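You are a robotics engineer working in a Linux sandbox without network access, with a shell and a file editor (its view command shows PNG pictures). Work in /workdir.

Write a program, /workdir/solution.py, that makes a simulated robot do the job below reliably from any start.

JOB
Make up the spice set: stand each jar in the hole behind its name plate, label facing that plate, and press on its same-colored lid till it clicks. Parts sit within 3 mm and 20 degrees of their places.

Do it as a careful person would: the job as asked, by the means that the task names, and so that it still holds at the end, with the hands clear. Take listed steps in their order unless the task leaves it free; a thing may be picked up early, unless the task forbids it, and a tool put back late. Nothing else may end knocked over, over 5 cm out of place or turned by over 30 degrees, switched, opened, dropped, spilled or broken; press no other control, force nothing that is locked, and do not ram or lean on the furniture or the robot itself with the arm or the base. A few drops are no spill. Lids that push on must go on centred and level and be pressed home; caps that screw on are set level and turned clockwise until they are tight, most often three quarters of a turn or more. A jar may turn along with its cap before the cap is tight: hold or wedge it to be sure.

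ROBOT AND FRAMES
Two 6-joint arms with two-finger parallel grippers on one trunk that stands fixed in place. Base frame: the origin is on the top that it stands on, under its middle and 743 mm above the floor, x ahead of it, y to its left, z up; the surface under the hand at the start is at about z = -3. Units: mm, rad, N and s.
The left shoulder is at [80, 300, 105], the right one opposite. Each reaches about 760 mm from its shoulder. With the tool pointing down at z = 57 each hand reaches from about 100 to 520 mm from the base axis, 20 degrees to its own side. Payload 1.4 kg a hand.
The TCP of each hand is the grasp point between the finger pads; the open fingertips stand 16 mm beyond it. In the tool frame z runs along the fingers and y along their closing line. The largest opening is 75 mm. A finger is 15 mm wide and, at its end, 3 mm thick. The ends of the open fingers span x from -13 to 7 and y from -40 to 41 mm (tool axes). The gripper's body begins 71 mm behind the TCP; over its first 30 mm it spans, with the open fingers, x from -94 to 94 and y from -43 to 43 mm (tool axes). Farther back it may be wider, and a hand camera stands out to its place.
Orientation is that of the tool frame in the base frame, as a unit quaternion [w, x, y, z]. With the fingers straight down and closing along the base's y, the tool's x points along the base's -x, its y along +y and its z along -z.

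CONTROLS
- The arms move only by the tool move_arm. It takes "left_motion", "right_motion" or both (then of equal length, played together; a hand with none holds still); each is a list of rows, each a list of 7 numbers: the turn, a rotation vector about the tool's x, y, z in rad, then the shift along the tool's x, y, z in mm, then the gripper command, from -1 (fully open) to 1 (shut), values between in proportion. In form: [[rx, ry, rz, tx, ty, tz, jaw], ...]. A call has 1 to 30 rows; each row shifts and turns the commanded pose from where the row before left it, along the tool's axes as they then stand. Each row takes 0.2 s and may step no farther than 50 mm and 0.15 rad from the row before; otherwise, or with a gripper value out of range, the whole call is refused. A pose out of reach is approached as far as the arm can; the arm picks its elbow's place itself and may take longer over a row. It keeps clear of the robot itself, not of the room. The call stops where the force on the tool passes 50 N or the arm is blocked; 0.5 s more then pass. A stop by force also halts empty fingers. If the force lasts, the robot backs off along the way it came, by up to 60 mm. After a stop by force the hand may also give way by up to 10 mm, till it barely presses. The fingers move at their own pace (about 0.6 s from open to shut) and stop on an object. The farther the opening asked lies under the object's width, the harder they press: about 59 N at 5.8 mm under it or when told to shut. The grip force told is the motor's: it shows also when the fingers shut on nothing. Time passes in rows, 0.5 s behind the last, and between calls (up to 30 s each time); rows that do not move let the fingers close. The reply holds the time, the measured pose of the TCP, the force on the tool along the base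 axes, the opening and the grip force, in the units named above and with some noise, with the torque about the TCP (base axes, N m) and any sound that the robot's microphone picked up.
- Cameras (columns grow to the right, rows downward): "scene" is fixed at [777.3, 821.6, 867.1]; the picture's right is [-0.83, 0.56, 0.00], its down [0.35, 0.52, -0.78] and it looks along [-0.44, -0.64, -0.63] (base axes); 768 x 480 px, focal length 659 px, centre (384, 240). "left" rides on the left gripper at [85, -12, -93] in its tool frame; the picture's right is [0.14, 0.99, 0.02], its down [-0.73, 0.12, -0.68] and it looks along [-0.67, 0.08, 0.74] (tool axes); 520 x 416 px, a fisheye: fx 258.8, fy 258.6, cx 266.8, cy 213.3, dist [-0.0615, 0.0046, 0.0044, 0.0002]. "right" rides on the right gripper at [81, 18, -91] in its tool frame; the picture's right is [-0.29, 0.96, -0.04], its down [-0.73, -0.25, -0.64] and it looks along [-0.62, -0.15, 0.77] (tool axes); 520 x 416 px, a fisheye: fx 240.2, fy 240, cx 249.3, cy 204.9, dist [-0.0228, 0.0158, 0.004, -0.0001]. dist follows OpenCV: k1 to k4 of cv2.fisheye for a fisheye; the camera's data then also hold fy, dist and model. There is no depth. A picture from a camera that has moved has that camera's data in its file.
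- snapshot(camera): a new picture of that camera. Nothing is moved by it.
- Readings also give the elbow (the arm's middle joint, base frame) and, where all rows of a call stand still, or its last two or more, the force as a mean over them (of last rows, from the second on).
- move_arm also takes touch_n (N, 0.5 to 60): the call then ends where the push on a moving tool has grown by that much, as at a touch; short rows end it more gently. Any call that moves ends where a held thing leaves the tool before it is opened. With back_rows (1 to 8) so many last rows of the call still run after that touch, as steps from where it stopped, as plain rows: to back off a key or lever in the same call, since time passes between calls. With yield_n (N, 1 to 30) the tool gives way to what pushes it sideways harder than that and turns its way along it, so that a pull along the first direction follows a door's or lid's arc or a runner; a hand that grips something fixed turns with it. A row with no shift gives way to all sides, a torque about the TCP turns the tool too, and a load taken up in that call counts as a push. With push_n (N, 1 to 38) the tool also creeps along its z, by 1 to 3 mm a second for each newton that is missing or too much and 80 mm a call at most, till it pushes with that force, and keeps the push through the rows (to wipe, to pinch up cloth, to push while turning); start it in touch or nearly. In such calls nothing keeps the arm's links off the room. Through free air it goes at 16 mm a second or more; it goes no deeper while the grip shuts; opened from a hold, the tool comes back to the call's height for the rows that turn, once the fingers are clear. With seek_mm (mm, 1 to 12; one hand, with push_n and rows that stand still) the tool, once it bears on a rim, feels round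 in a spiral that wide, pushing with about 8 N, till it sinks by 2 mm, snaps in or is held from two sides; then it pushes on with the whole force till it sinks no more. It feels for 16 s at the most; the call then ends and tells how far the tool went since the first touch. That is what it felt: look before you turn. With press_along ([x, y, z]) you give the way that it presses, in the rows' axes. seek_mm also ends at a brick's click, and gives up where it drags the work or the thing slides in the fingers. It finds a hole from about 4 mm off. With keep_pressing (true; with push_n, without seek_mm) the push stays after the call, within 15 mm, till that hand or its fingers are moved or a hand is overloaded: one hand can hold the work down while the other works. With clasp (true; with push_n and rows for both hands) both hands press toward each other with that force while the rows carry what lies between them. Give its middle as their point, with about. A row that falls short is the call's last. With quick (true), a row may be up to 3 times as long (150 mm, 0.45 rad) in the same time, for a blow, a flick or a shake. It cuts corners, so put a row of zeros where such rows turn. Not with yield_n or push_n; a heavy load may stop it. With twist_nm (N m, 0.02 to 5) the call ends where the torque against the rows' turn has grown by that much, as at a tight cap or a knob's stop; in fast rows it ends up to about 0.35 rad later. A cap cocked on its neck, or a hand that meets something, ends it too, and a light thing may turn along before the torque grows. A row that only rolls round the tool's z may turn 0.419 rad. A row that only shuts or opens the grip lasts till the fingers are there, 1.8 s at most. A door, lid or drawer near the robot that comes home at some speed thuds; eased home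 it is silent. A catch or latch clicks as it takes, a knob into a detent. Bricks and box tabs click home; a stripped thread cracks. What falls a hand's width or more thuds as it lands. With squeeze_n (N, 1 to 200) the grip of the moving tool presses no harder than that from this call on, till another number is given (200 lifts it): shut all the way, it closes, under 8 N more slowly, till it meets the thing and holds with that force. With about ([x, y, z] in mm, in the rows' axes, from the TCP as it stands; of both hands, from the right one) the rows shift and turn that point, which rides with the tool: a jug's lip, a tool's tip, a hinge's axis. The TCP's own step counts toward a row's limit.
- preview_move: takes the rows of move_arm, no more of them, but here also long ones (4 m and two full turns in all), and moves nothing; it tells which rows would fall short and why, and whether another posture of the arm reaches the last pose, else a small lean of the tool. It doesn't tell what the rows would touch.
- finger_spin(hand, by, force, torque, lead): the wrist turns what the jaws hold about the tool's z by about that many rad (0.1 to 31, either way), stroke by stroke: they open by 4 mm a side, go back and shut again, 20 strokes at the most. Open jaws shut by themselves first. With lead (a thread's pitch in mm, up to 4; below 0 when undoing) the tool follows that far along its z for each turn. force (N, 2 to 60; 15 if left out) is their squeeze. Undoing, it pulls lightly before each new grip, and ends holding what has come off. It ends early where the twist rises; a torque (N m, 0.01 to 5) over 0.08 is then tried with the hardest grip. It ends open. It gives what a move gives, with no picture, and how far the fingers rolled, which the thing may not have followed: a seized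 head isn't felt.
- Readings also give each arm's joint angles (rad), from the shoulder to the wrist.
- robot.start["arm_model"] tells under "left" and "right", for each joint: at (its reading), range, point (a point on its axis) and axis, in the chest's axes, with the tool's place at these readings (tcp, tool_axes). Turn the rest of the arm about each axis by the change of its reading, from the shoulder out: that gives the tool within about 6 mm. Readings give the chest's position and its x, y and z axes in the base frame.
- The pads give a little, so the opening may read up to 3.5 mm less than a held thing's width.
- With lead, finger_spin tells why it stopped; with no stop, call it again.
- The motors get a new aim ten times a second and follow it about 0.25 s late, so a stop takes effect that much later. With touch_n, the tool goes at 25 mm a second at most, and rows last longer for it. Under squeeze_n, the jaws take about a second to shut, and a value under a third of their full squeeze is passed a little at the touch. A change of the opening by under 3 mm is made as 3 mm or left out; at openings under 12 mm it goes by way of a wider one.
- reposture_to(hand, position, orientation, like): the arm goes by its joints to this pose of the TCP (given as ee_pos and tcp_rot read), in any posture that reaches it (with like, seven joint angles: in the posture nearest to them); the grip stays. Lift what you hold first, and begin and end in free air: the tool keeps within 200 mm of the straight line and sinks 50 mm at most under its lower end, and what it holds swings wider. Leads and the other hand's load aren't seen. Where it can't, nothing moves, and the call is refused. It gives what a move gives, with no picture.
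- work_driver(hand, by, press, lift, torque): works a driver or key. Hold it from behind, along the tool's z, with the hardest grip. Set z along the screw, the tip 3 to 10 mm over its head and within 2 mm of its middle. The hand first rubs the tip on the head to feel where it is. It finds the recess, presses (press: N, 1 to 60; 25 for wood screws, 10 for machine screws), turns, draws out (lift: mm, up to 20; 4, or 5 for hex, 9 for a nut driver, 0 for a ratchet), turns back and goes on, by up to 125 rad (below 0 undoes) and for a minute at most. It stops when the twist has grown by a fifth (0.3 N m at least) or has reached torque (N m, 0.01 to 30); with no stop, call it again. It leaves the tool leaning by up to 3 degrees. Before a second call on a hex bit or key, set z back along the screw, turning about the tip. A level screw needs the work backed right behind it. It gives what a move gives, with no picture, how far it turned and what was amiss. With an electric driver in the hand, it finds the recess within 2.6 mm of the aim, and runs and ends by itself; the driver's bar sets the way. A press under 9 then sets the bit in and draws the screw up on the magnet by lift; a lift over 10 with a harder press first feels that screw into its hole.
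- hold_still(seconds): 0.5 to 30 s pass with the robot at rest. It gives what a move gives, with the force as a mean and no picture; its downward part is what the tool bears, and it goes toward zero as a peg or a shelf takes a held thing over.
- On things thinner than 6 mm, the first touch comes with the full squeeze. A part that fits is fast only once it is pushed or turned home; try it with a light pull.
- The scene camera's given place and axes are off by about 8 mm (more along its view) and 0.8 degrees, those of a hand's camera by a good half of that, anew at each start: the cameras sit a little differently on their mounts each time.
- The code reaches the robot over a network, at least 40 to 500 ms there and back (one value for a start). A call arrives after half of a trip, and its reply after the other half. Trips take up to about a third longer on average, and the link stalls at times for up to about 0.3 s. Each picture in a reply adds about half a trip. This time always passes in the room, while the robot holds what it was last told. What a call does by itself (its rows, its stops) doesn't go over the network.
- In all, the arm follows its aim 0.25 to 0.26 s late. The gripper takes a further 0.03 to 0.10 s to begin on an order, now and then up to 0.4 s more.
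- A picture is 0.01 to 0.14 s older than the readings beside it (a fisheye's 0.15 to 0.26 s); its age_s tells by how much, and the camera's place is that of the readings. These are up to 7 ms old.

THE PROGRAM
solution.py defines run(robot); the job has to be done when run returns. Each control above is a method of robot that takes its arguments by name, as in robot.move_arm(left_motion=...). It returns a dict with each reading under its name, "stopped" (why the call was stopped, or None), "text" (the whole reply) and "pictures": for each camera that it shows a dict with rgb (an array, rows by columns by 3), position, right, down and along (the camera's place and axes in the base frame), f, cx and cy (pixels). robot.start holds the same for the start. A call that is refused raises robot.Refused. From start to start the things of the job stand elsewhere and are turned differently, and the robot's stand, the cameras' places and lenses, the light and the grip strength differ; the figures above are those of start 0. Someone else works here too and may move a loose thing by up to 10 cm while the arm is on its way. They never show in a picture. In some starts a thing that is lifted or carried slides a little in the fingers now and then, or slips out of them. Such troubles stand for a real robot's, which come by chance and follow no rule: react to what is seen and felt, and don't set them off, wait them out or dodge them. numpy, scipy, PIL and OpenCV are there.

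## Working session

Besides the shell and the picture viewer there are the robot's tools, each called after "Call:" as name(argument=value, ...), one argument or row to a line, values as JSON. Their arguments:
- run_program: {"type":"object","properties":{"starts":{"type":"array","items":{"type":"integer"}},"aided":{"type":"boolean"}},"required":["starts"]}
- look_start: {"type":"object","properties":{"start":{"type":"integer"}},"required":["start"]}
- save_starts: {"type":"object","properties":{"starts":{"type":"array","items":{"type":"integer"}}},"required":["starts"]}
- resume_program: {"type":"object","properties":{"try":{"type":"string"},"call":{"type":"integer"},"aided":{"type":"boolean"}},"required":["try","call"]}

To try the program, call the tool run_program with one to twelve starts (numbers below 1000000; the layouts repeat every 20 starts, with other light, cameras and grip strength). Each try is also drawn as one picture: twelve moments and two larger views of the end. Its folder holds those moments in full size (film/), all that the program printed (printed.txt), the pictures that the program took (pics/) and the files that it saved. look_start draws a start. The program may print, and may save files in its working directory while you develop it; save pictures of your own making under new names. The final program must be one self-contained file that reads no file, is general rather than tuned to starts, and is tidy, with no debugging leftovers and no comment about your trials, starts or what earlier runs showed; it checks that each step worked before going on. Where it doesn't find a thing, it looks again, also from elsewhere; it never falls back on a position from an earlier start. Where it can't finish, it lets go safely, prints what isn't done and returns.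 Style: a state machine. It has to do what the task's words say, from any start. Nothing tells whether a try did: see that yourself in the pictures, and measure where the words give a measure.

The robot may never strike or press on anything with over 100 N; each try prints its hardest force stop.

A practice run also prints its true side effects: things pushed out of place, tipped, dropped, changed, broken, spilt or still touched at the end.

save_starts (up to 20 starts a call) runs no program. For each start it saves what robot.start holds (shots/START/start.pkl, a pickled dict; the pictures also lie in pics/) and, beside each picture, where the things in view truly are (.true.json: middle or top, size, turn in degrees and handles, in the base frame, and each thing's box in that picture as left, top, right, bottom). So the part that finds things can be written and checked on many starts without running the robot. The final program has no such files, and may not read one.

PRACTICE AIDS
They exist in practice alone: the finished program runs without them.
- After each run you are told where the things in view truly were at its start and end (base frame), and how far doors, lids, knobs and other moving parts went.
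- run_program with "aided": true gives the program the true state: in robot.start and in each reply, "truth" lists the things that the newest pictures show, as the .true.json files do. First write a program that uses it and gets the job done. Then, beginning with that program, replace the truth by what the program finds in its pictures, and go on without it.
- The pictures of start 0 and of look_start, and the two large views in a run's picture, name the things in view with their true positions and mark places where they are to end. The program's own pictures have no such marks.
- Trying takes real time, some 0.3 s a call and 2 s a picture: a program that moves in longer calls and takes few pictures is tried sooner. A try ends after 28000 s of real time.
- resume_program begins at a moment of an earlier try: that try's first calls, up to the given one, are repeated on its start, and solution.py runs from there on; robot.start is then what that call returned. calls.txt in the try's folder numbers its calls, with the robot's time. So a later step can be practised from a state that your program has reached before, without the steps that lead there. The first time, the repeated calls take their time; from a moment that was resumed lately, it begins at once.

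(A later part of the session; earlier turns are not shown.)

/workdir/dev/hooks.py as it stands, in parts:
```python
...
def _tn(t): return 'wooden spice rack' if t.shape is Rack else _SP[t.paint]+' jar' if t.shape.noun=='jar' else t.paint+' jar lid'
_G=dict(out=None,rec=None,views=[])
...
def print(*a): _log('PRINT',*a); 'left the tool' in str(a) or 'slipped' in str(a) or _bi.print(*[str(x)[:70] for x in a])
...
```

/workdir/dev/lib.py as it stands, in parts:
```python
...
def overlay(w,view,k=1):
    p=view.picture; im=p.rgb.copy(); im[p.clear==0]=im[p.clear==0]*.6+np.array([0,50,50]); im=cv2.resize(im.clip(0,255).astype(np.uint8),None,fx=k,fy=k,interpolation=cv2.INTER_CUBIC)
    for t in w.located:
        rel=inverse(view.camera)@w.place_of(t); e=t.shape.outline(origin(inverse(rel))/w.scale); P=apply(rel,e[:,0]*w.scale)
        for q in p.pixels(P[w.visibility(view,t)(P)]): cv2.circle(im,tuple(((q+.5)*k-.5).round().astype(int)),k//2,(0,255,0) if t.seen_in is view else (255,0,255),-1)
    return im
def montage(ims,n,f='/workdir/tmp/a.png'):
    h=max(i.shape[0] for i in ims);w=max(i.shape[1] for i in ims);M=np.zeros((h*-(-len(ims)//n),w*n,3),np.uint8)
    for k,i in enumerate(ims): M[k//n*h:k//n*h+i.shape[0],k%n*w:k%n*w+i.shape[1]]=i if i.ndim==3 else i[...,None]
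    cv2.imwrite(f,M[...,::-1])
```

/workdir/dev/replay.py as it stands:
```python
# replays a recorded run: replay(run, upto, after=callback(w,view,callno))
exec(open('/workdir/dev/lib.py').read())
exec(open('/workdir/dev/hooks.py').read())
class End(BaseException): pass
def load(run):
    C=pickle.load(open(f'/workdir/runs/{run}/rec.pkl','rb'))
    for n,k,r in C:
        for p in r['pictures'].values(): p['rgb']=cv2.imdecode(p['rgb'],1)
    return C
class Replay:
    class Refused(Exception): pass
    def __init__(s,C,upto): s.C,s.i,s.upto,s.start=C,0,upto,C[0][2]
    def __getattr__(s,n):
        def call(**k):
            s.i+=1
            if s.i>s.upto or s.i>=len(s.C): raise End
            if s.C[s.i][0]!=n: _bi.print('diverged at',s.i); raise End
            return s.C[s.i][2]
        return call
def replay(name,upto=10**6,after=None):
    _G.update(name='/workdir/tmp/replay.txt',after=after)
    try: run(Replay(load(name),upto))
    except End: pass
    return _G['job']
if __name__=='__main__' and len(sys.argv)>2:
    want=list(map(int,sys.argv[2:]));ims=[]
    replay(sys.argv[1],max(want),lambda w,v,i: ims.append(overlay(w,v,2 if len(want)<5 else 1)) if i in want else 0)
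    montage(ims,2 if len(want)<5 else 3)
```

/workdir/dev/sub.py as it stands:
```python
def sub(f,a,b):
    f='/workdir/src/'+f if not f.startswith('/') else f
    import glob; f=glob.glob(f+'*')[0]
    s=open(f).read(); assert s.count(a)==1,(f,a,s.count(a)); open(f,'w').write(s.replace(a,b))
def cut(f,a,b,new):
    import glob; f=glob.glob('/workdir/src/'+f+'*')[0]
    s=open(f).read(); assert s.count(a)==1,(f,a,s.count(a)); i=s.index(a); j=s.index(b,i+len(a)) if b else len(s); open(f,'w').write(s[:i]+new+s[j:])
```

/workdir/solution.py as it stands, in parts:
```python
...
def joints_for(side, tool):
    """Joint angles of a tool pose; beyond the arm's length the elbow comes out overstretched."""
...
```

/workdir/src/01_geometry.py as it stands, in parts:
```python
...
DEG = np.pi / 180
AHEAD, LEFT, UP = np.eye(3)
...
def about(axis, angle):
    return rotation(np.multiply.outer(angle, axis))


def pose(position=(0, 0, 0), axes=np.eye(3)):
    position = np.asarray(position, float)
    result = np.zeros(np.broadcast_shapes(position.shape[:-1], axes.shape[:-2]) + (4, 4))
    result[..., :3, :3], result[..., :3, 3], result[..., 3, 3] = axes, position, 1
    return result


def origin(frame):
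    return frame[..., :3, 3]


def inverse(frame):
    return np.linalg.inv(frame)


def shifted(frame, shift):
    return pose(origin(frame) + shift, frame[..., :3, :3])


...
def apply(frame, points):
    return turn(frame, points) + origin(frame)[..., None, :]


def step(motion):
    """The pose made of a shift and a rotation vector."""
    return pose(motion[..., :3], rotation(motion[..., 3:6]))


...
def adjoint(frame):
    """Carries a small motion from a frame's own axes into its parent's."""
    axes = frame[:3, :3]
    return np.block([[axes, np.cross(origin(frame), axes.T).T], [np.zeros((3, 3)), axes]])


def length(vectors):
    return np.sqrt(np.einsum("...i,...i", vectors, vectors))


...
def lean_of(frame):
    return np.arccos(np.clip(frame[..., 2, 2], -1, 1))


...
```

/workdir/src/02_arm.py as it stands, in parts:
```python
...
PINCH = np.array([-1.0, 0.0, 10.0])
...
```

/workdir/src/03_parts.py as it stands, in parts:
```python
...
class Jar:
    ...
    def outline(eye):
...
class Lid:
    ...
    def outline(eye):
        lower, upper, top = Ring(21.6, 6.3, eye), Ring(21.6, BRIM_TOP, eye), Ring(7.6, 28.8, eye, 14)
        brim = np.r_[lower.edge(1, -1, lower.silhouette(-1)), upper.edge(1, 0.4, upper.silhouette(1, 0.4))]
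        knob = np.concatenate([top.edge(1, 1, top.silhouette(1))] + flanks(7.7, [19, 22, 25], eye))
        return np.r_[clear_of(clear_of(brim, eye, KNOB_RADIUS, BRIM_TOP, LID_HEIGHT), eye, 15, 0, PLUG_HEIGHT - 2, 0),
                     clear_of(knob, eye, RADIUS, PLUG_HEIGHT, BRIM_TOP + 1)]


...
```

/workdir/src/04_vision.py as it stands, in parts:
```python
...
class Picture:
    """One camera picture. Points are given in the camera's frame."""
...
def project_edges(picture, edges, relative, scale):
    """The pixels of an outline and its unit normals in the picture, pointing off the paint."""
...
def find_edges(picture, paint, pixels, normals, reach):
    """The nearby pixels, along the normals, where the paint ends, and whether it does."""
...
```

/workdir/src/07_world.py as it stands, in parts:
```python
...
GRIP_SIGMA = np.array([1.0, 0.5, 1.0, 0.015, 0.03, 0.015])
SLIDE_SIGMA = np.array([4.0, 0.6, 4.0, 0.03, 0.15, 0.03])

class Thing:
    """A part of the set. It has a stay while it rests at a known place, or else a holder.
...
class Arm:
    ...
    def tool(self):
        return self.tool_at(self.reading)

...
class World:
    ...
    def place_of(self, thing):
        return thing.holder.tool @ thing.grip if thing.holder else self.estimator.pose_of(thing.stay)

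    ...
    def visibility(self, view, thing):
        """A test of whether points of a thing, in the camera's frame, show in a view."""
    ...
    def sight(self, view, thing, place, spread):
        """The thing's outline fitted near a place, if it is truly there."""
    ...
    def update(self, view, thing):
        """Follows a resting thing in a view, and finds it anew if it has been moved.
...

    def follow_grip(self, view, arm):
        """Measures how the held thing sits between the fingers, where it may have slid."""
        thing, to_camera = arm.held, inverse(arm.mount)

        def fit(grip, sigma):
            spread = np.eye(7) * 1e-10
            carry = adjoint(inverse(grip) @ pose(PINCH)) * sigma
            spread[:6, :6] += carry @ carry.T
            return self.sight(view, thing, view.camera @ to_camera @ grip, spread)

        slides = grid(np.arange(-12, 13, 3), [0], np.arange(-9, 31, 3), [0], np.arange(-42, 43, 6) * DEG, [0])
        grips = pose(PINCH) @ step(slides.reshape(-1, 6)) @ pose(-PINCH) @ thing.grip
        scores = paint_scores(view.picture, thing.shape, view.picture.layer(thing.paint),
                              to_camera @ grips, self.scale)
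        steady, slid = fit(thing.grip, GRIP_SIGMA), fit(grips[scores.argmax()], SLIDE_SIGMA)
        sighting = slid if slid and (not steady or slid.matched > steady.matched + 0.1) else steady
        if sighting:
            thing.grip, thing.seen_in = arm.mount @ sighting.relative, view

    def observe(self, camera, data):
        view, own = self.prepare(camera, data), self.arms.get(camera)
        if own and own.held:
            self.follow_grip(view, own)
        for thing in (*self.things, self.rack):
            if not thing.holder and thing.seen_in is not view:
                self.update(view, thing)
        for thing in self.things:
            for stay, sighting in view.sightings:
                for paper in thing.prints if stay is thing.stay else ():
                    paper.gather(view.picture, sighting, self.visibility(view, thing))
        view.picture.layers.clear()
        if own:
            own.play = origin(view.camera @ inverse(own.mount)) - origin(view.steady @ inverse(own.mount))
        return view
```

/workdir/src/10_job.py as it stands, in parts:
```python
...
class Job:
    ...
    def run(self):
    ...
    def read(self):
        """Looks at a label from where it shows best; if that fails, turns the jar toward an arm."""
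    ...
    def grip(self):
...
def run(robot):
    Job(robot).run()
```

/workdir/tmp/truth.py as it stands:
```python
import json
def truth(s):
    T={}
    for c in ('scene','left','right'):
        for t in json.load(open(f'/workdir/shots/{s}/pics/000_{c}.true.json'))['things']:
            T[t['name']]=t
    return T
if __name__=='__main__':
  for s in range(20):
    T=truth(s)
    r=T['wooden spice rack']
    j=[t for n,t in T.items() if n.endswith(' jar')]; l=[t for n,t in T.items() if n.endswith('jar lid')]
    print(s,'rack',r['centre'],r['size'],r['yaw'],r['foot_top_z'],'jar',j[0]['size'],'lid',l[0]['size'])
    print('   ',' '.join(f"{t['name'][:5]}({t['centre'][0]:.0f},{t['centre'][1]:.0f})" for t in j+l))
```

```bash
cd /workdir && cat > dev/mkheld.py <<'EOF'
# python3 dev/mkheld.py RUN : pickles the state before each follow_grip (picture, grip, truth)
import sys
a=sys.argv[1]; sys.argv=sys.argv[:1]
exec(open('/workdir/dev/replay.py').read())
_G_name='/workdir/tmp/replay_%s.txt'%a
fg=World.follow_grip; OUT=[]
def f(w,view,arm):
    t=arm.held; R=_G['rec']; tr=R.now.get(_tn(t)); p=view.picture
    if tr:
        d=dict(run=a,call=len(R.calls)-1,shape=t.shape.__name__,paint=t.paint,grip=t.grip.copy(),mount=arm.mount,camera=view.camera.copy(),scale=w.scale,
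            others=[(o.shape.__name__,o.paint,w.place_of(o)) for o in w.located if o is not t],
            pic={k:(v.astype(np.float16) if k=='rgb' else v) for k,v in p.__dict__.items() if k!='layers'},
            centre=np.array(tr['centre'])-R.truth['wooden spice rack']['foot_top_z'][0]*UP,tilt=tr['tilt'],tr=tr)
        OUT.append(d)
    fg(w,view,arm)
World.follow_grip=f
def after(w,v,i):
    if OUT and OUT[-1]['call']==i: OUT[-1]['camera2']=v.camera.copy()
_G.update(name=_G_name,after=after)
try: run(Replay(load(a),10**6))
except End: pass
pickle.dump(OUT,open('/workdir/data/held_%s.pkl'%a,'wb')); _bi.print(a,len(OUT))
EOF
nproc; free -g | head -2; df -h . | tail -1; ls data | head -30
time (ls runs | grep ^017 | xargs -P $(nproc) -n1 python3 dev/mkheld.py)
```

```text
2
               total        used        free      shared  buff/cache   available
Mem:               3           0           3           0           0           3
/dev/vda        252G  5.7G   76G   7% /
012_start1.pkl
012_start10.pkl
012_start2.pkl
012_start3.pkl
012_start4.pkl
012_start5.pkl
012_start6.pkl
012_start7.pkl
012_start8.pkl
014_start11.pkl
014_start12.pkl
014_start14.pkl
014_start16.pkl
015_start1.pkl
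015_start11.pkl
015_start16.pkl
015_start20.pkl
015_start22.pkl
015_start23.pkl
015_start24.pkl
015_start25.pkl
015_start26.pkl
015_start27.pkl
016_start16.pkl
016_start22.pkl
016_start28.pkl
016_start30.pkl
016_start33.pkl
016_start34.pkl
The spice set is made up.
017_start35 12
The spice set is made up.
017_start37 12
The spice set is made up.
017_start38 12
The spice set is made up.
017_start39 14
The spice set is made up.
017_start41 12
carry: the arm fell short
The spice set is made up.
017_start42 15
The spice set is made up.
017_start49 12
The spice set is made up.
017_start50 12
The spice set is made up.
017_start51 13
The spice set is made up.
017_start52 12
The spice set is made up.
017_start53 12
real	4m36.740s
user	8m26.748s
sys	0m1.823s
```

```bash
cd /workdir && cat > dev/benchheld.py <<'EOF'
import sys
exec(open('/workdir/dev/lib.py').read())
class O: pass
def setup(d):
    w=World.__new__(World); w.estimator=O(); w.estimator.scale=d['scale']; w.estimator.pose_of=lambda s:s[0]
    th=[]
    for sh,pt,pl in d['others']:
        t=Thing(globals()[sh],pt); t.stay=(pl,None); th.append(t)
    arm=O(); arm.mount=d['mount']; arm.tool=d['camera']@inverse(d['mount'])
    t=Thing(globals()[d['shape']],d['paint']); t.holder=arm; t.grip=d['grip']; arm.held=t
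    w.rack=th[0]; w.jars=th[1:]; w.lids=[t]
    v=O(); p=Picture.__new__(Picture); p.__dict__.update(d['pic']); p.rgb=p.rgb.astype(np.float32); p.layers={}; v.picture=p; v.camera=d['camera']
    return w,v,arm,t
def err(d,t):
    P=d['camera2']@inverse(d['mount'])@t.grip
    return apply(P,t.shape.height/2*d['scale']*UP)[0]-d['centre'], lean_of(P)/DEG
def data(pat='*'):
    for f in sorted(glob.glob(f'/workdir/data/held_{pat}.pkl')): yield from pickle.load(open(f,'rb'))
def draw(d,w,v,t,k=3):
    p=v.picture; im=cv2.resize(p.rgb.clip(0,255).astype(np.uint8),None,fx=k,fy=k,interpolation=cv2.INTER_CUBIC)
    rel=inverse(d['mount'])@t.grip; e=t.shape.outline(origin(inverse(rel))/w.scale); e=e[w.visibility(v,t)(apply(rel,e[:,0]*w.scale))]
    px,n=project_edges(p,e,rel,w.scale); tg,ok=find_edges(p,t.paint,px,n,2.5)
    for q,g,o in zip(px,tg,ok):
        cv2.circle(im,tuple(((q+.5)*k-.5).round().astype(int)),2,(0,255,0) if o and length(q-g)<1.3 else (255,0,255),-1)
        if o: cv2.circle(im,tuple(((g+.5)*k-.5).round().astype(int)),1,(0,0,255),-1)
    c=(px.mean(0)*k).astype(int); return im[max(c[1]-85*k,0):c[1]+85*k,max(c[0]-65*k,0):c[0]+65*k]
EOF
cat > tmp/h1.py <<'EOF'
exec(open('/workdir/dev/benchheld.py').read())
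ims=[]
so=World.sight
def s(w,*a):
    r=so(w,*a); print('   sight',r and (round(r.matched,2),round(r.shown,2),round(r.painted,2),round(r.spilt,2))); return r
World.sight=s
for r,c in (('017_start51',43),('017_start39',99),('017_start38',100)):
    d=[d for d in data(r) if d['call']==c][0]; w,v,arm,t=setup(d); e0=err(d,t); print(r,e0)
    w.follow_grip(v,arm); print(err(d,t)); ims.append(draw(d,w,v,t))
    T=d['camera2']@inverse(d['mount']); t.grip=inverse(T)@shifted(T@d['grip'],-e0[0]); 
    w.follow_grip(v,arm); print(err(d,t)); ims.append(draw(d,w,v,t))
montage(ims[::2]+ims[1::2],3)
EOF
python3 tmp/h1.py
```

```text
017_start51 (array([-1.23,  0.31,  6.24]), np.float64(2.429128022678115))
   sight None
   sight (np.float64(0.78), np.float64(0.87), np.float64(0.98), np.float64(0.12))
(array([  9.21,  -5.7 , -11.36]), np.float64(11.892066525552424))
   sight (np.float64(0.81), np.float64(0.78), np.float64(0.93), np.float64(0.09))
   sight (np.float64(0.76), np.float64(0.87), np.float64(0.98), np.float64(0.13))
(array([-1.36,  0.37,  0.7 ]), np.float64(2.700621880901541))
017_start39 (array([ 0.93, -0.15, 13.47]), np.float64(0.4856579982827587))
   sight None
   sight (np.float64(0.67), np.float64(0.8), np.float64(0.9), np.float64(0.05))
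(array([-0.25, -1.53,  1.49]), np.float64(4.025636877925936))
   sight (np.float64(0.96), np.float64(0.79), np.float64(0.91), np.float64(0.05))
   sight (np.float64(0.97), np.float64(0.79), np.float64(0.91), np.float64(0.05))
(array([-0.16, -0.74,  1.24]), np.float64(0.6483925412444654))
017_start38 (array([-0.64,  1.26,  7.02]), np.float64(0.7052473915712302))
   sight None
   sight (np.float64(0.89), np.float64(0.77), np.float64(0.81), np.float64(0.08))
(array([-0.26,  0.84,  0.55]), np.float64(2.039297635217921))
   sight (np.float64(0.86), np.float64(0.77), np.float64(0.81), np.float64(0.09))
   sight (np.float64(0.87), np.float64(0.77), np.float64(0.81), np.float64(0.08))
(array([-0.28,  0.71,  0.47]), np.float64(1.9327447608927613))
```

View /workdir/tmp/a.png

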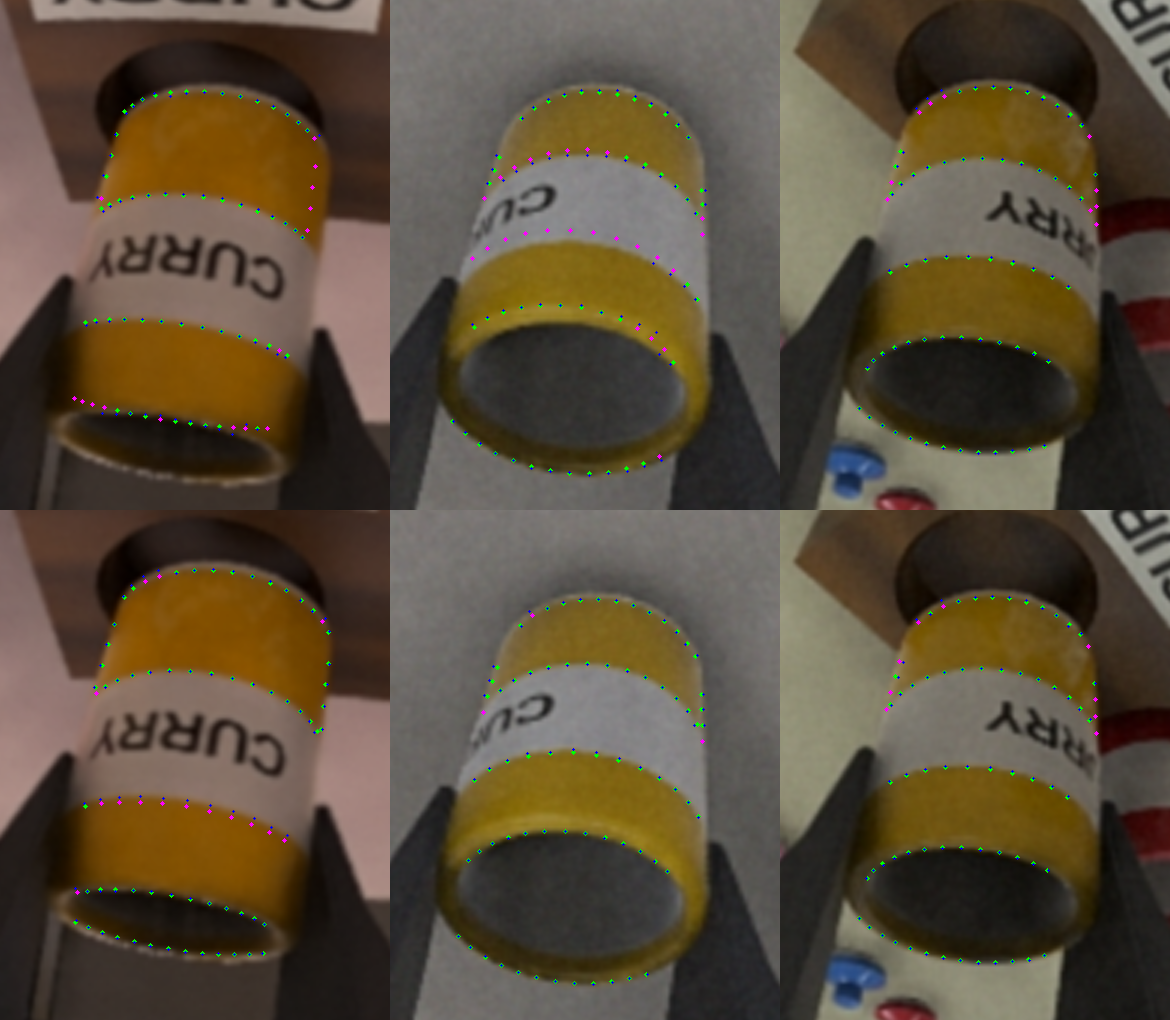

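```bash
cd /workdir && cat > tmp/h2.py <<'EOF'
exec(open('/workdir/dev/benchheld.py').read())
R={}; t0=time.process_time(); n=0
rng=np.random.default_rng(1)
for d in data():
    if (d['run'],d['call'])==('017_start51',48): continue
    w,v,arm,t=setup(d)
    for s in (0,3,7,12,20,'rot'):
        if s=='rot': t.grip=pose(PINCH)@step(np.array([0,0,-5,0,rng.choice([-.4,-.2,.2,.4]),0]))@pose(-PINCH)@d['grip']
        else:
            if d['shape']=='Lid' and s>12: continue
            dirn=arm.tool[2,:3]+rng.normal(0,.12)*AHEAD
            t.grip=shifted(d['grip'],s*dirn*[1,0,1])
        t.seen_in=None; w.follow_grip(v,arm); n+=1
        e,l=err(d,t); R.setdefault((d['shape'],s),[]).append((length(e[:2]),abs(e[2]),abs(l-d['tilt']),t.seen_in is None))
        if (length(e)>5 or abs(l-d['tilt'])>4) and (d['run'],d['call'])!=('017_start51',156): print(d['run'],d['call'],t,s,e,'%.0f/%d'%(l,d['tilt']),t.seen_in is not None)
for k,a in R.items(): a=np.array(a); print(k,len(a),'med',np.median(a,0)[:3],'p95',np.percentile(a,95,axis=0)[:3],'unseen',a[:,3].sum())
print((time.process_time()-t0)/n)
EOF
python3 tmp/h2.py > tmp/h2_old.txt; wc -l tmp/h2_old.txt; tail -42 tmp/h2_old.txt
```

```text
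232 tmp/h2_old.txt
017_start52 203 red lid 12 [ 7.92  6.54 -8.53] 11/1 True
017_start52 203 red lid rot [ 7.4   6.15 -7.68] 13/1 True
017_start52 221 black lid 7 [-0.93  0.69  7.34] 0/0 True
017_start52 221 black lid 12 [-2.23 -1.27 10.17] 2/0 True
017_start52 221 black lid rot [-1.73 -1.93  5.51] 15/0 True
017_start52 236 green lid 7 [-0.75 -0.09 -7.84] 21/0 True
017_start52 236 green lid 12 [-2.73  2.98 -6.52] 38/0 True
017_start52 236 green lid rot [-1.38  0.37 -8.48] 26/0 True
017_start52 260 blue lid rot [-2.84 -3.04  5.94] 23/1 True
017_start53 42 green jar 7 [-0.17  0.6   6.43] 0/0 False
017_start53 42 green jar 12 [  1.46 -12.89 -13.67] 14/0 True
017_start53 42 green jar 20 [  1.38 -12.77 -13.5 ] 13/0 True
017_start53 42 green jar rot [  1.49 -13.07 -13.88] 14/0 True
017_start53 61 red jar 7 [ 0.38 -0.45  7.99] 0/0 False
017_start53 61 red jar rot [-4.56 -1.09  6.17] 23/0 False
017_start53 77 blue jar rot [  2.09 -11.51 -14.19] 15/1 True
017_start53 95 yellow jar 7 [ 1.3  -0.38  1.15] 5/0 True
017_start53 95 yellow jar 20 [ 4.78  0.33 21.89] 0/0 False
017_start53 95 yellow jar rot [ 1.27 -0.33  1.08] 5/0 True
017_start53 112 black jar 7 [1.45 2.26 4.49] 2/0 True
017_start53 112 black jar rot [-0.98 -4.18 -5.5 ] 2/0 True
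017_start53 150 blue lid 7 [0.29 0.57 8.28] 1/1 False
017_start53 150 blue lid 12 [-0.41 -1.17 12.44] 1/1 False
017_start53 169 black lid 7 [-0.73 -0.07  8.05] 1/1 False
017_start53 169 black lid 12 [-3.13 -0.42 12.32] 1/1 False
017_start53 169 black lid rot [-0.06  0.03  6.2 ] 11/1 False
017_start53 206 pink lid 12 [-1.06 -0.51 12.69] 1/1 False
017_start53 206 pink lid rot [0.35 2.24 6.81] 22/1 False
017_start53 250 yellow lid 12 [-0.88  0.12 12.38] 0/0 False
017_start53 250 yellow lid rot [-3.99 -0.7   5.99] 22/0 True
('Jar', 0) 71 med [1.04 0.95 0.45] p95 [2.05 1.78 1.31] unseen 0.0
('Jar', 3) 71 med [1.25 1.12 0.44] p95 [5.9  6.48 6.1 ] unseen 0.0
('Jar', 7) 71 med [1.33 2.65 0.63] p95 [12.99 14.09 11.77] unseen 11.0
('Jar', 12) 71 med [1.41 1.69 0.8 ] p95 [10.74 13.2   9.31] unseen 10.0
('Jar', 20) 71 med [1.37 1.08 0.66] p95 [ 6.16 16.59  6.76] unseen 4.0
('Jar', 'rot') 71 med [1.98 1.66 1.21] p95 [13.13 15.43 21.71] unseen 8.0
('Lid', 0) 66 med [0.88 0.72 0.47] p95 [1.68 1.97 1.27] unseen 0.0
('Lid', 3) 66 med [1.35 1.38 0.4 ] p95 [2.28 3.41 1.14] unseen 2.0
('Lid', 7) 66 med [1.35 3.21 0.6 ] p95 [ 6.49  8.07 17.23] unseen 14.0
('Lid', 12) 66 med [1.2  2.2  0.84] p95 [ 8.3  12.86 33.97] unseen 18.0
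('Lid', 'rot') 66 med [1.32 2.03 4.2 ] p95 [ 7.85  6.8  22.66] unseen 13.0
0.07006929613624338
```

```bash
cd /workdir && python3 - <<'EOF'
exec(open('dev/sub.py').read())
cut('07','    def follow_grip(self, view, arm):','    def observe(self, camera, data):','''    def follow_grip(self, view, arm):
        """Measures how the held thing sits between the fingers, where it may have sunk or swung."""
        thing, options = arm.held, []
        down = -arm.tool[2, :3] * [1, 0, 1]
        for swing in SWINGS:
            for sink in SINKS:
                grip = pose(PINCH, about(LEFT, swing)) @ pose(sink * down - PINCH) @ thing.grip
                carry = adjoint(inverse(grip) @ pose(PINCH)) * (SLIDE_SIGMA if sink or swing else GRIP_SIGMA)
                spread = np.pad(carry @ carry.T, (0, 1)) + 1e-10 * np.eye(7)
                sighting = self.sight(view, thing, view.camera @ inverse(arm.mount) @ grip, spread)
                if sighting:
                    options.append((sighting.matched - 0.06 * bool(sink or swing) - 0.06 * bool(swing), sighting))
            if any(merit > 0.7 for merit, _ in options):
                break
        if options:
            thing.grip, thing.seen_in = arm.mount @ max(options, key=lambda option: option[0])[1].relative, view

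''')
sub('07','SLIDE_SIGMA = np.array([4.0, 0.6, 4.0, 0.03, 0.15, 0.03])','''SLIDE_SIGMA = np.array([1.5, 0.5, 2.0, 0.015, 0.05, 0.015])
SINKS, SWINGS = np.arange(0, 31, 2.5), np.array([0, -9, 9, -18, 18, -27, 27, -36, 36]) * DEG''')
EOF
cat dev/sub.py; grep -n "def observe" src/07_world.py; python3 tmp/h2.py > tmp/h2_new.txt; wc -l tmp/h2_new.txt; tail -52 tmp/h2_new.txt
```

```text
def sub(f,a,b):
    f='/workdir/src/'+f if not f.startswith('/') else f
    import glob; f=glob.glob(f+'*')[0]
    s=open(f).read(); assert s.count(a)==1,(f,a,s.count(a)); open(f,'w').write(s.replace(a,b))
def cut(f,a,b,new):
    import glob; f=glob.glob('/workdir/src/'+f+'*')[0]
    s=open(f).read(); assert s.count(a)==1,(f,a,s.count(a)); i=s.index(a); j=s.index(b,i+len(a)) if b else len(s); open(f,'w').write(s[:i]+new+s[j:])
464:    def observe(self, camera, data):
38 tmp/h2_new.txt
017_start35 48 green jar rot [ 1.57 -2.42 -4.09] 7/1 True
017_start35 198 green lid rot [0.3  0.3  0.27] 5/0 True
017_start35 238 pink lid rot [-1.78 -0.37  2.08] 5/0 True
017_start37 184 black lid rot [ 0.64  0.27 -0.69] 9/1 True
017_start37 253 red lid rot [-0.09  0.09  1.13] 8/0 True
017_start38 131 black jar 12 [ 0.78 -2.8  -3.2 ] 5/1 True
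017_start38 131 black jar 20 [ 0.78 -2.79 -3.2 ] 5/1 True
017_start38 131 black jar rot [ 0.79 -3.04 -3.45] 6/1 True
017_start38 211 black lid rot [ 0.32 -0.12  0.44] 8/1 True
017_start38 233 red lid rot [-0.7  -1.07  0.43] 7/2 True
017_start38 252 pink lid rot [ 0.57 -2.47  3.39] 8/3 True
017_start39 117 yellow jar rot [ 5.48 -0.28 -6.01] 7/0 True
017_start39 283 green lid rot [ 0.64 -0.66 -0.01] 8/0 True
017_start39 301 blue lid rot [-3.2  -0.93  2.84] 6/0 True
017_start41 163 green lid rot [0.87 0.45 0.47] 6/1 True
017_start41 186 blue lid rot [ 0.25 -1.66  2.13] 18/1 True
017_start49 170 blue lid rot [ 0.75  0.09 -0.02] 9/0 True
017_start49 211 black lid rot [ 0.24 -0.09  0.46] 9/0 True
017_start49 253 pink lid rot [ 0.75 -2.01  1.9 ] 6/1 True
017_start51 182 blue lid rot [-0.61  1.76  2.69] 7/1 True
017_start51 224 black lid rot [ 1.17  0.68 -1.33] 9/1 True
017_start51 246 yellow lid rot [-0.3  -0.06  1.17] 9/1 True
017_start51 268 pink lid rot [-1.22 -1.99  3.67] 6/0 True
017_start52 236 green lid rot [-1.07  0.56 -2.08] 9/0 True
017_start53 206 pink lid rot [-0.9  -0.57  1.25] 7/1 True
017_start53 250 yellow lid rot [-3.18 -0.41  2.57] 5/0 True
('Jar', 0) 71 med [1.   0.95 0.46] p95 [2.01 1.66 1.06] unseen 0.0
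('Jar', 3) 71 med [1.11 1.05 0.44] p95 [2.3  1.92 1.08] unseen 0.0
('Jar', 7) 71 med [1.02 0.99 0.46] p95 [2.13 1.94 1.28] unseen 0.0
('Jar', 12) 71 med [1.06 1.   0.47] p95 [2.34 1.9  1.43] unseen 0.0
('Jar', 20) 71 med [1.06 0.95 0.47] p95 [2.21 1.86 1.25] unseen 0.0
('Jar', 'rot') 71 med [1.27 1.06 0.52] p95 [2.9  2.73 3.3 ] unseen 0.0
('Lid', 0) 66 med [0.88 0.72 0.46] p95 [1.68 1.97 1.48] unseen 0.0
('Lid', 3) 66 med [1.24 1.23 0.4 ] p95 [2.23 2.43 1.45] unseen 0.0
('Lid', 7) 66 med [1.06 1.04 0.49] p95 [2.38 2.81 1.77] unseen 0.0
('Lid', 12) 66 med [1.07 0.99 0.44] p95 [2.21 2.71 1.6 ] unseen 0.0
('Lid', 'rot') 66 med [1.13 0.93 2.72] p95 [3.09 3.37 8.76] unseen 0.0
0.18998843778439153
```

```bash
cd /workdir && python3 - <<'EOF'
exec(open('/workdir/dev/benchheld.py').read())
ims=[]
for d in data('017_start51'):
    if d['call'] in (156,182):
        w,v,arm,t=setup(d); print(d['tr'],d['centre'],origin(d['camera']),origin(d['camera2']),err(d,t)); ims.append(overlay(w,v,1))
montage(ims,2)
C=pickle.load(open('runs/017_start51/rec.pkl','rb'))
for i in (155,156,157): r=C[i][2]; print(i,r['time'],r.get('right_ee_pos'),[(p['position'],p.get('age_s')) for p in r['pictures'].values()])
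print(np.array(C[155][1]['right_motion'])[-6:])
EOF
```

```text
{'name': 'green jar lid', 'centre': [454.0, 34.0, 123.0], 'size': [47.0, 47.0, 32.0], 'yaw': -23.0, 'tilt': 0, 'foot_top_z': [107.0, 139.0]} [454.  34. 127.] [372.2  -36.12 203.84] [372.2  -36.12 203.84] (array([11.95, -4.5 , -1.03]), np.float64(0.1449716772487011))
{'name': 'blue jar lid', 'centre': [376.0, 55.0, 114.0], 'size': [47.0, 47.0, 32.0], 'yaw': 79.0, 'tilt': 1, 'foot_top_z': [98.0, 131.0]} [376.  55. 118.] [370.77  99.92 256.87] [370.45  98.35 257.68] (array([-0.52,  0.96,  2.41]), np.float64(0.7540562675306866))
155 305.7 [459.0, 40.2, 154.7] []Traceback (most recent call last):
  File "<stdin>", line 8, in <module>
KeyError: 'time'
```

View /workdir/tmp/a.png

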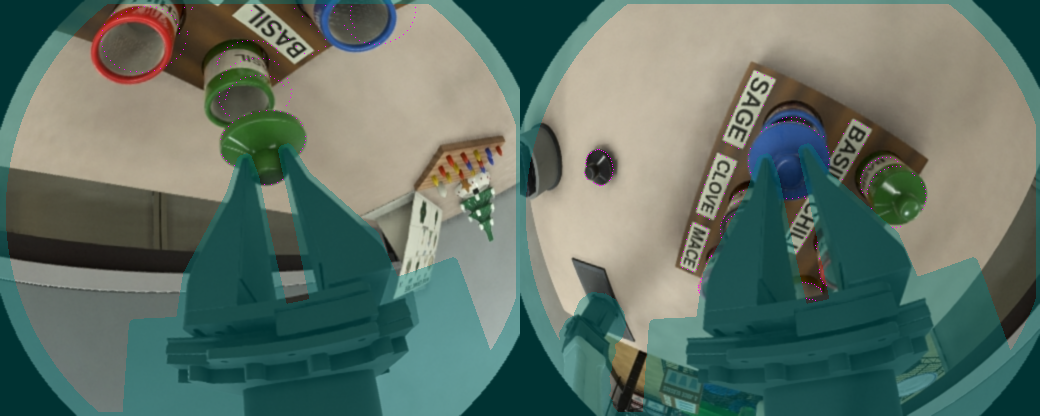

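```bash
cd /workdir && python3 - <<'EOF'
exec(open('/workdir/dev/lib.py').read())
C=pickle.load(open('runs/017_start51/rec.pkl','rb'))
for i in (154,155,156,157,158,159,160,161,162): r=C[i][2]; print(i,r.get('time'),r.get('right_ee_pos'),r.get('right_joint angles'),[(p['position'],p.get('age_s')) for p in r['pictures'].values()])
print(np.array(C[155][1]['right_motion'])[-8:])
print(C[155][2]['text'][:900]); print(C[156][2]['text'][:600])
EOF
sed -n 234,262p runs/017_start51/out.txt | cut -c1-200; grep -c "n=0 " runs/01[2-7]*/out.txt | grep -v ":0"
```

```text
154 298.6 [171.5, -241.7, 61.1] [0.281, -0.592, 0.0, 2.478, 1.299, 1.171, -1.794] []
155 305.7 [459.0, 40.2, 154.7] [0.705, 0.833, 0.0, 0.557, 1.243, 1.581, 0.054] []
156 None None None [(array([359.9, -21.4, 200.6]), 0.209)]
157 308.8 [458.7, 44.0, 129.4] [0.712, 0.801, 0.0, 0.716, 1.129, 1.585, 0.059] []
158 310.0 [461.3, 43.0, 133.6] [0.707, 0.803, 0.0, 0.7, 1.136, 1.583, 0.058] []
159 311.2 [459.8, 43.6, 129.1] [0.709, 0.801, 0.0, 0.719, 1.124, 1.583, 0.058] []
160 312.5 [461.8, 42.0, 129.8] [0.705, 0.803, 0.0, 0.714, 1.126, 1.583, 0.056] []
161 313.7 [461.8, 42.0, 130.7] [0.705, 0.813, 0.0, 0.688, 1.145, 1.588, 0.054] []
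162 315.6 [460.8, 44.9, 117.8] [0.71, 0.778, 0.0, 0.808, 1.051, 1.585, 0.058] []
[[  0.01  -0.01   0.06 -14.56   5.34  16.49   1.  ]
 [  0.01  -0.01   0.06 -13.34   7.63  17.17   1.  ]
 [  0.01  -0.01   0.06 -11.78   9.74  17.71   1.  ]
 [  0.01  -0.01   0.06  -9.89  11.63  18.1    1.  ]
 [  0.01  -0.01   0.06  -7.73  13.25  18.3    1.  ]
 [ -0.    -0.     0.     0.47   0.01   1.31   1.  ]
 [  0.    -0.    -0.     0.     0.     0.     1.  ]
 [  0.    -0.    -0.     0.     0.     0.     1.  ]]
time: 305.7
left_ee_pos: [262.5, 318.3, 159.3]
left_tcp_rot: [0.119, -0.033, 0.992, 0.001]
left_ft_force: [0.8, -0.5, 1.3]
left_mean force: [1.22, 0.06, 0.96]
left_ft_torque: [0.02, 0.01, -0.04]
left_width: 64.1
left_gripper_force: 0.1
left_joint angles: [-0.094, -0.304, 0.0, 1.93, 1.274, 1.559, -0.026]
left_elbow: [1.0, 293.8, 356.9]
right_ee_pos: [459.0, 40.2, 154.7]
right_tcp_rot: [0.236, -0.309, 0.917, 0.089]
right_ft_force: [0.2, 0.7, 1.1]
right_mean force: [3.44, 2.7, 1.69]
right_ft_torque: [0.0, 0.05, 0.01]
right_width: 18.1
right_gripper_force: 60.3
right_joint angles: [0.705, 0.833, 0.0, 0.557, 1.243, 1.581, 0.054]
right_elbow: [224.1, -160.8, 283.1]
right joints allow a turn about the tool's z of: [1.92, -2.094]
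chest position: [-0.0, 0.0, 104.9]
chest axes: [[1.0, 0.0, 0.0], [0.0, 1.0, 0.0], [0.0, 0.0, 1.0]]
taken
  MISS align green lid [1.1 -1.2 13.3] lean 0.4
STATE lower #161 t314 
    #162 r 6 rows t316 [460.8 44.9 117.8] F [1 1 2] w 18.1 
  MISS lower green lid [0.4 2.0 0.3] lean 0.4
STATE press #162 t316 
    #163 r 9 rows t318 [460.3 44.2 115.5] F [-2 -1 4] w 18.1 
    #164 r 9 rows t320 [458.4 43.9 113.3] F [-1 -1 10] w 18.1 
    #165 r 9 rows t323 [457.6 43.1 111.0] F [-2 -1 16] w 18.1 
    #166 r 9 rows t325 [456.3 43.1 106.5] F [-0 0 21] w 18.1  heard: snap
    #167 r 15 rows t329 [460.3 44.0 116.7] F [1 0 2] w 18.1 
  MISS press green lid [-0.2 1.3 -0.8] lean 0.5
STATE release #167 t329 
    #168 r 2 rows t330 [460.2 43.5 115.0] F [-0 -1 -1] w 35.0 
    #169 r 6 rows t332 [462.2 40.2 149.9] F [-1 -1 -0] w 35.0 
  LOOK #170 right n=0 MISSED green jar err[1.2 -1.2 0.6] lean 0/0
  LOOK #171 right n=0 MISSED green jar err[1.2 -1.2 0.6] lean 0/0
STATE choose #171 t332 
  PLAN blue lid right from [156 -305 -0] lean 0>0 tilt -18>-18 az -50 to [376 60 75] az -67 final cost 13.9 cpu 1.4
STATE approach #171 t332 
    #172 r 30 rows t343 [157.4 -325.0 149.1] F [-1 -2 2] w 35.0 
    #173 r 7 rows t345 [152.8 -315.3 53.9] F [0 0 0] w 35.0 
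  LOOK #174 right n=4 
    #175 r 3 rows t347 [151.8 -313.6 49.6] F [0 -1 -0] w 35.0 
    #176 r 3 rows t348 [153.1 -315.2 48.3] F [-0 -0 0] w 35.0 
STATE grip #176 t348 
    #177 r 4 rows t350 [153.1 -315.2 30.1] F [1 -0 0] w 35.0 
    #178 r 2 rows t351 [152.7 -315.3 29.9] F [0 0 2] w 18.1 
    #179 r 5 rows t353 [152.5 -315.8 56.2] F [0 -0 -0] w 18.1 
STATE carry #179 t353 
runs/012_start5/out.txt:2
runs/012_start6/out.txt:1
runs/015_start11/out.txt:1
runs/015_start16/out.txt:1
runs/015_start22/out.txt:3
runs/015_start27/out.txt:8
runs/016_start16/out.txt:1
runs/016_start22/out.txt:2
runs/016_start30/out.txt:1
runs/016_start32/out.txt:6
runs/016_start34/out.txt:2
runs/017_start35/out.txt:2
runs/017_start37/out.txt:2
runs/017_start51/out.txt:3
```

```bash
cd /workdir && git status 2>/dev/null | head -2; cp src/07_world.py tmp/07_new.py; cat > tmp/r1.py <<'EOF'
import sys
exec(open('/workdir/dev/lib.py').read())
exec(open('/workdir/solution.py').read())
exec(open('/workdir/dev/replay.py').read().split("exec(open('/workdir/dev/hooks.py').read())")[1].split("if __name__")[0])
ims=[]
def after(w,v,i):
    if i>=140:
        a=w.arms['right']; _bi.print(i,len(v.sightings),a.play,w.estimator.values[a.errors][:9]/DEG,joints_for(-1,a.reading))
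        if i in(156,170,171,182):_bi.print([(t['name'],t['centre']) for t in _G['rec'].now.values() if 'green' in t['name'] or 'basil' in t['name']],origin(a.tool),origin(w.place_of(w.jars[0])))
    if i in (156,170,171,174): ims.append(overlay(w,v,1))
replay('017_start51',183,after); montage(ims,2)
EOF
python3 tmp/r1.py; grep -B3 -A1 "n=0 " runs/017_start3[57]/out.txt | cut -c1-200
```

```text
145 7 [-0.35  0.15 -0.17] [-0.1  -0.21 -0.16  4.7   0.82 -2.68  0.45  2.12  3.66] [-0.11 -0.35  1.95  1.25 -0.01  0.02]
149 7 [0.45 0.07 0.08] [-0.09 -0.26 -0.38  4.96  0.83 -2.63  0.48  2.06  3.67] [ 0.28 -0.61  2.49  1.3   0.4  -1.79]
156 0 [0. 0. 0.] [-0.09 -0.26 -0.38  4.96  0.83 -2.63  0.48  2.06  3.67] [ 0.7   0.83  0.57  1.24 -0.01  0.05]
[('basil jar', [467.0, 31.0, 43.0]), ('green jar lid', [454.0, 34.0, 123.0])] [462.37  26.49 145.55] [467.38  31.92  14.78]
170 0 [0. 0. 0.] [-0.09 -0.26 -0.38  4.96  0.83 -2.63  0.48  2.06  3.67] [ 0.7   0.83  0.58  1.22 -0.01  0.05]
[('basil jar', [466.0, 33.0, 43.0]), ('green jar lid', [466.0, 33.0, 85.0])] [465.68  26.84 141.02] [467.38  31.92  14.78]
171 0 [0. 0. 0.] [-0.09 -0.26 -0.38  4.96  0.83 -2.63  0.48  2.06  3.67] [ 0.7   0.83  0.58  1.22 -0.01  0.05]
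[('basil jar', [466.0, 33.0, 43.0]), ('green jar lid', [466.0, 33.0, 85.0])] [465.68  26.84 141.02] [467.38  31.92  14.78]
174 4 [-0.13 -0.13 -0.19] [-0.07 -0.29 -0.5   5.11  0.77 -2.59  0.49  1.95  3.73] [-0.52 -0.31  2.44  1.23  0.1   0.39]
182 5 [ 0.17 -0.68  0.23] [-0.05 -0.3  -0.66  5.28  0.79 -2.55  0.43  1.68  3.44] [0.68 0.64 0.99 1.35 0.29 1.91]
[('basil jar', [466.0, 33.0, 43.0]), ('green jar lid', [466.0, 33.0, 85.0])] [376.53  54.16 141.65] [467.21  32.13  14.83]
runs/017_start35/out.txt-  PLAN pink jar left from [256 168 0] lean 0>0 tilt 10>10 az 70 to [269 -32 15] az -36 final cost 5.0 cpu 0.3
runs/017_start35/out.txt-STATE approach #133 t281 
runs/017_start35/out.txt-    #134 l 19 rows t287 [257.8 167.5 92.2] F [-1 -0 0] w 65.1 
runs/017_start35/out.txt:  LOOK #135 left n=0 MISSED pink jar err[-1.2 97.0 0.4] lean 0/0
runs/017_start35/out.txt:  LOOK #136 left n=0 MISSED pink jar err[-1.2 97.0 0.4] lean 0/0
runs/017_start35/out.txt-STATE choose #136 t287 
--
runs/017_start37/out.txt-  PLAN yellow lid right from [484 -162 0] lean 0>1 tilt 10>9 az 20 to [218 -54 68] az 146 final cost 5.4 cpu 0.2
runs/017_start37/out.txt-STATE approach #194 t372 
runs/017_start37/out.txt-    #195 r 22 rows t378 [479.0 -160.2 48.1] F [3 1 1] w 33.3 
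runs/017_start37/out.txt:  LOOK #196 right n=0 MISSED yellow lid err[-77.6 32.2 0.5] lean 0/0
runs/017_start37/out.txt:  LOOK #197 right n=0 MISSED yellow lid err[-77.6 32.2 0.5] lean 0/0
runs/017_start37/out.txt-STATE choose #197 t378 
```

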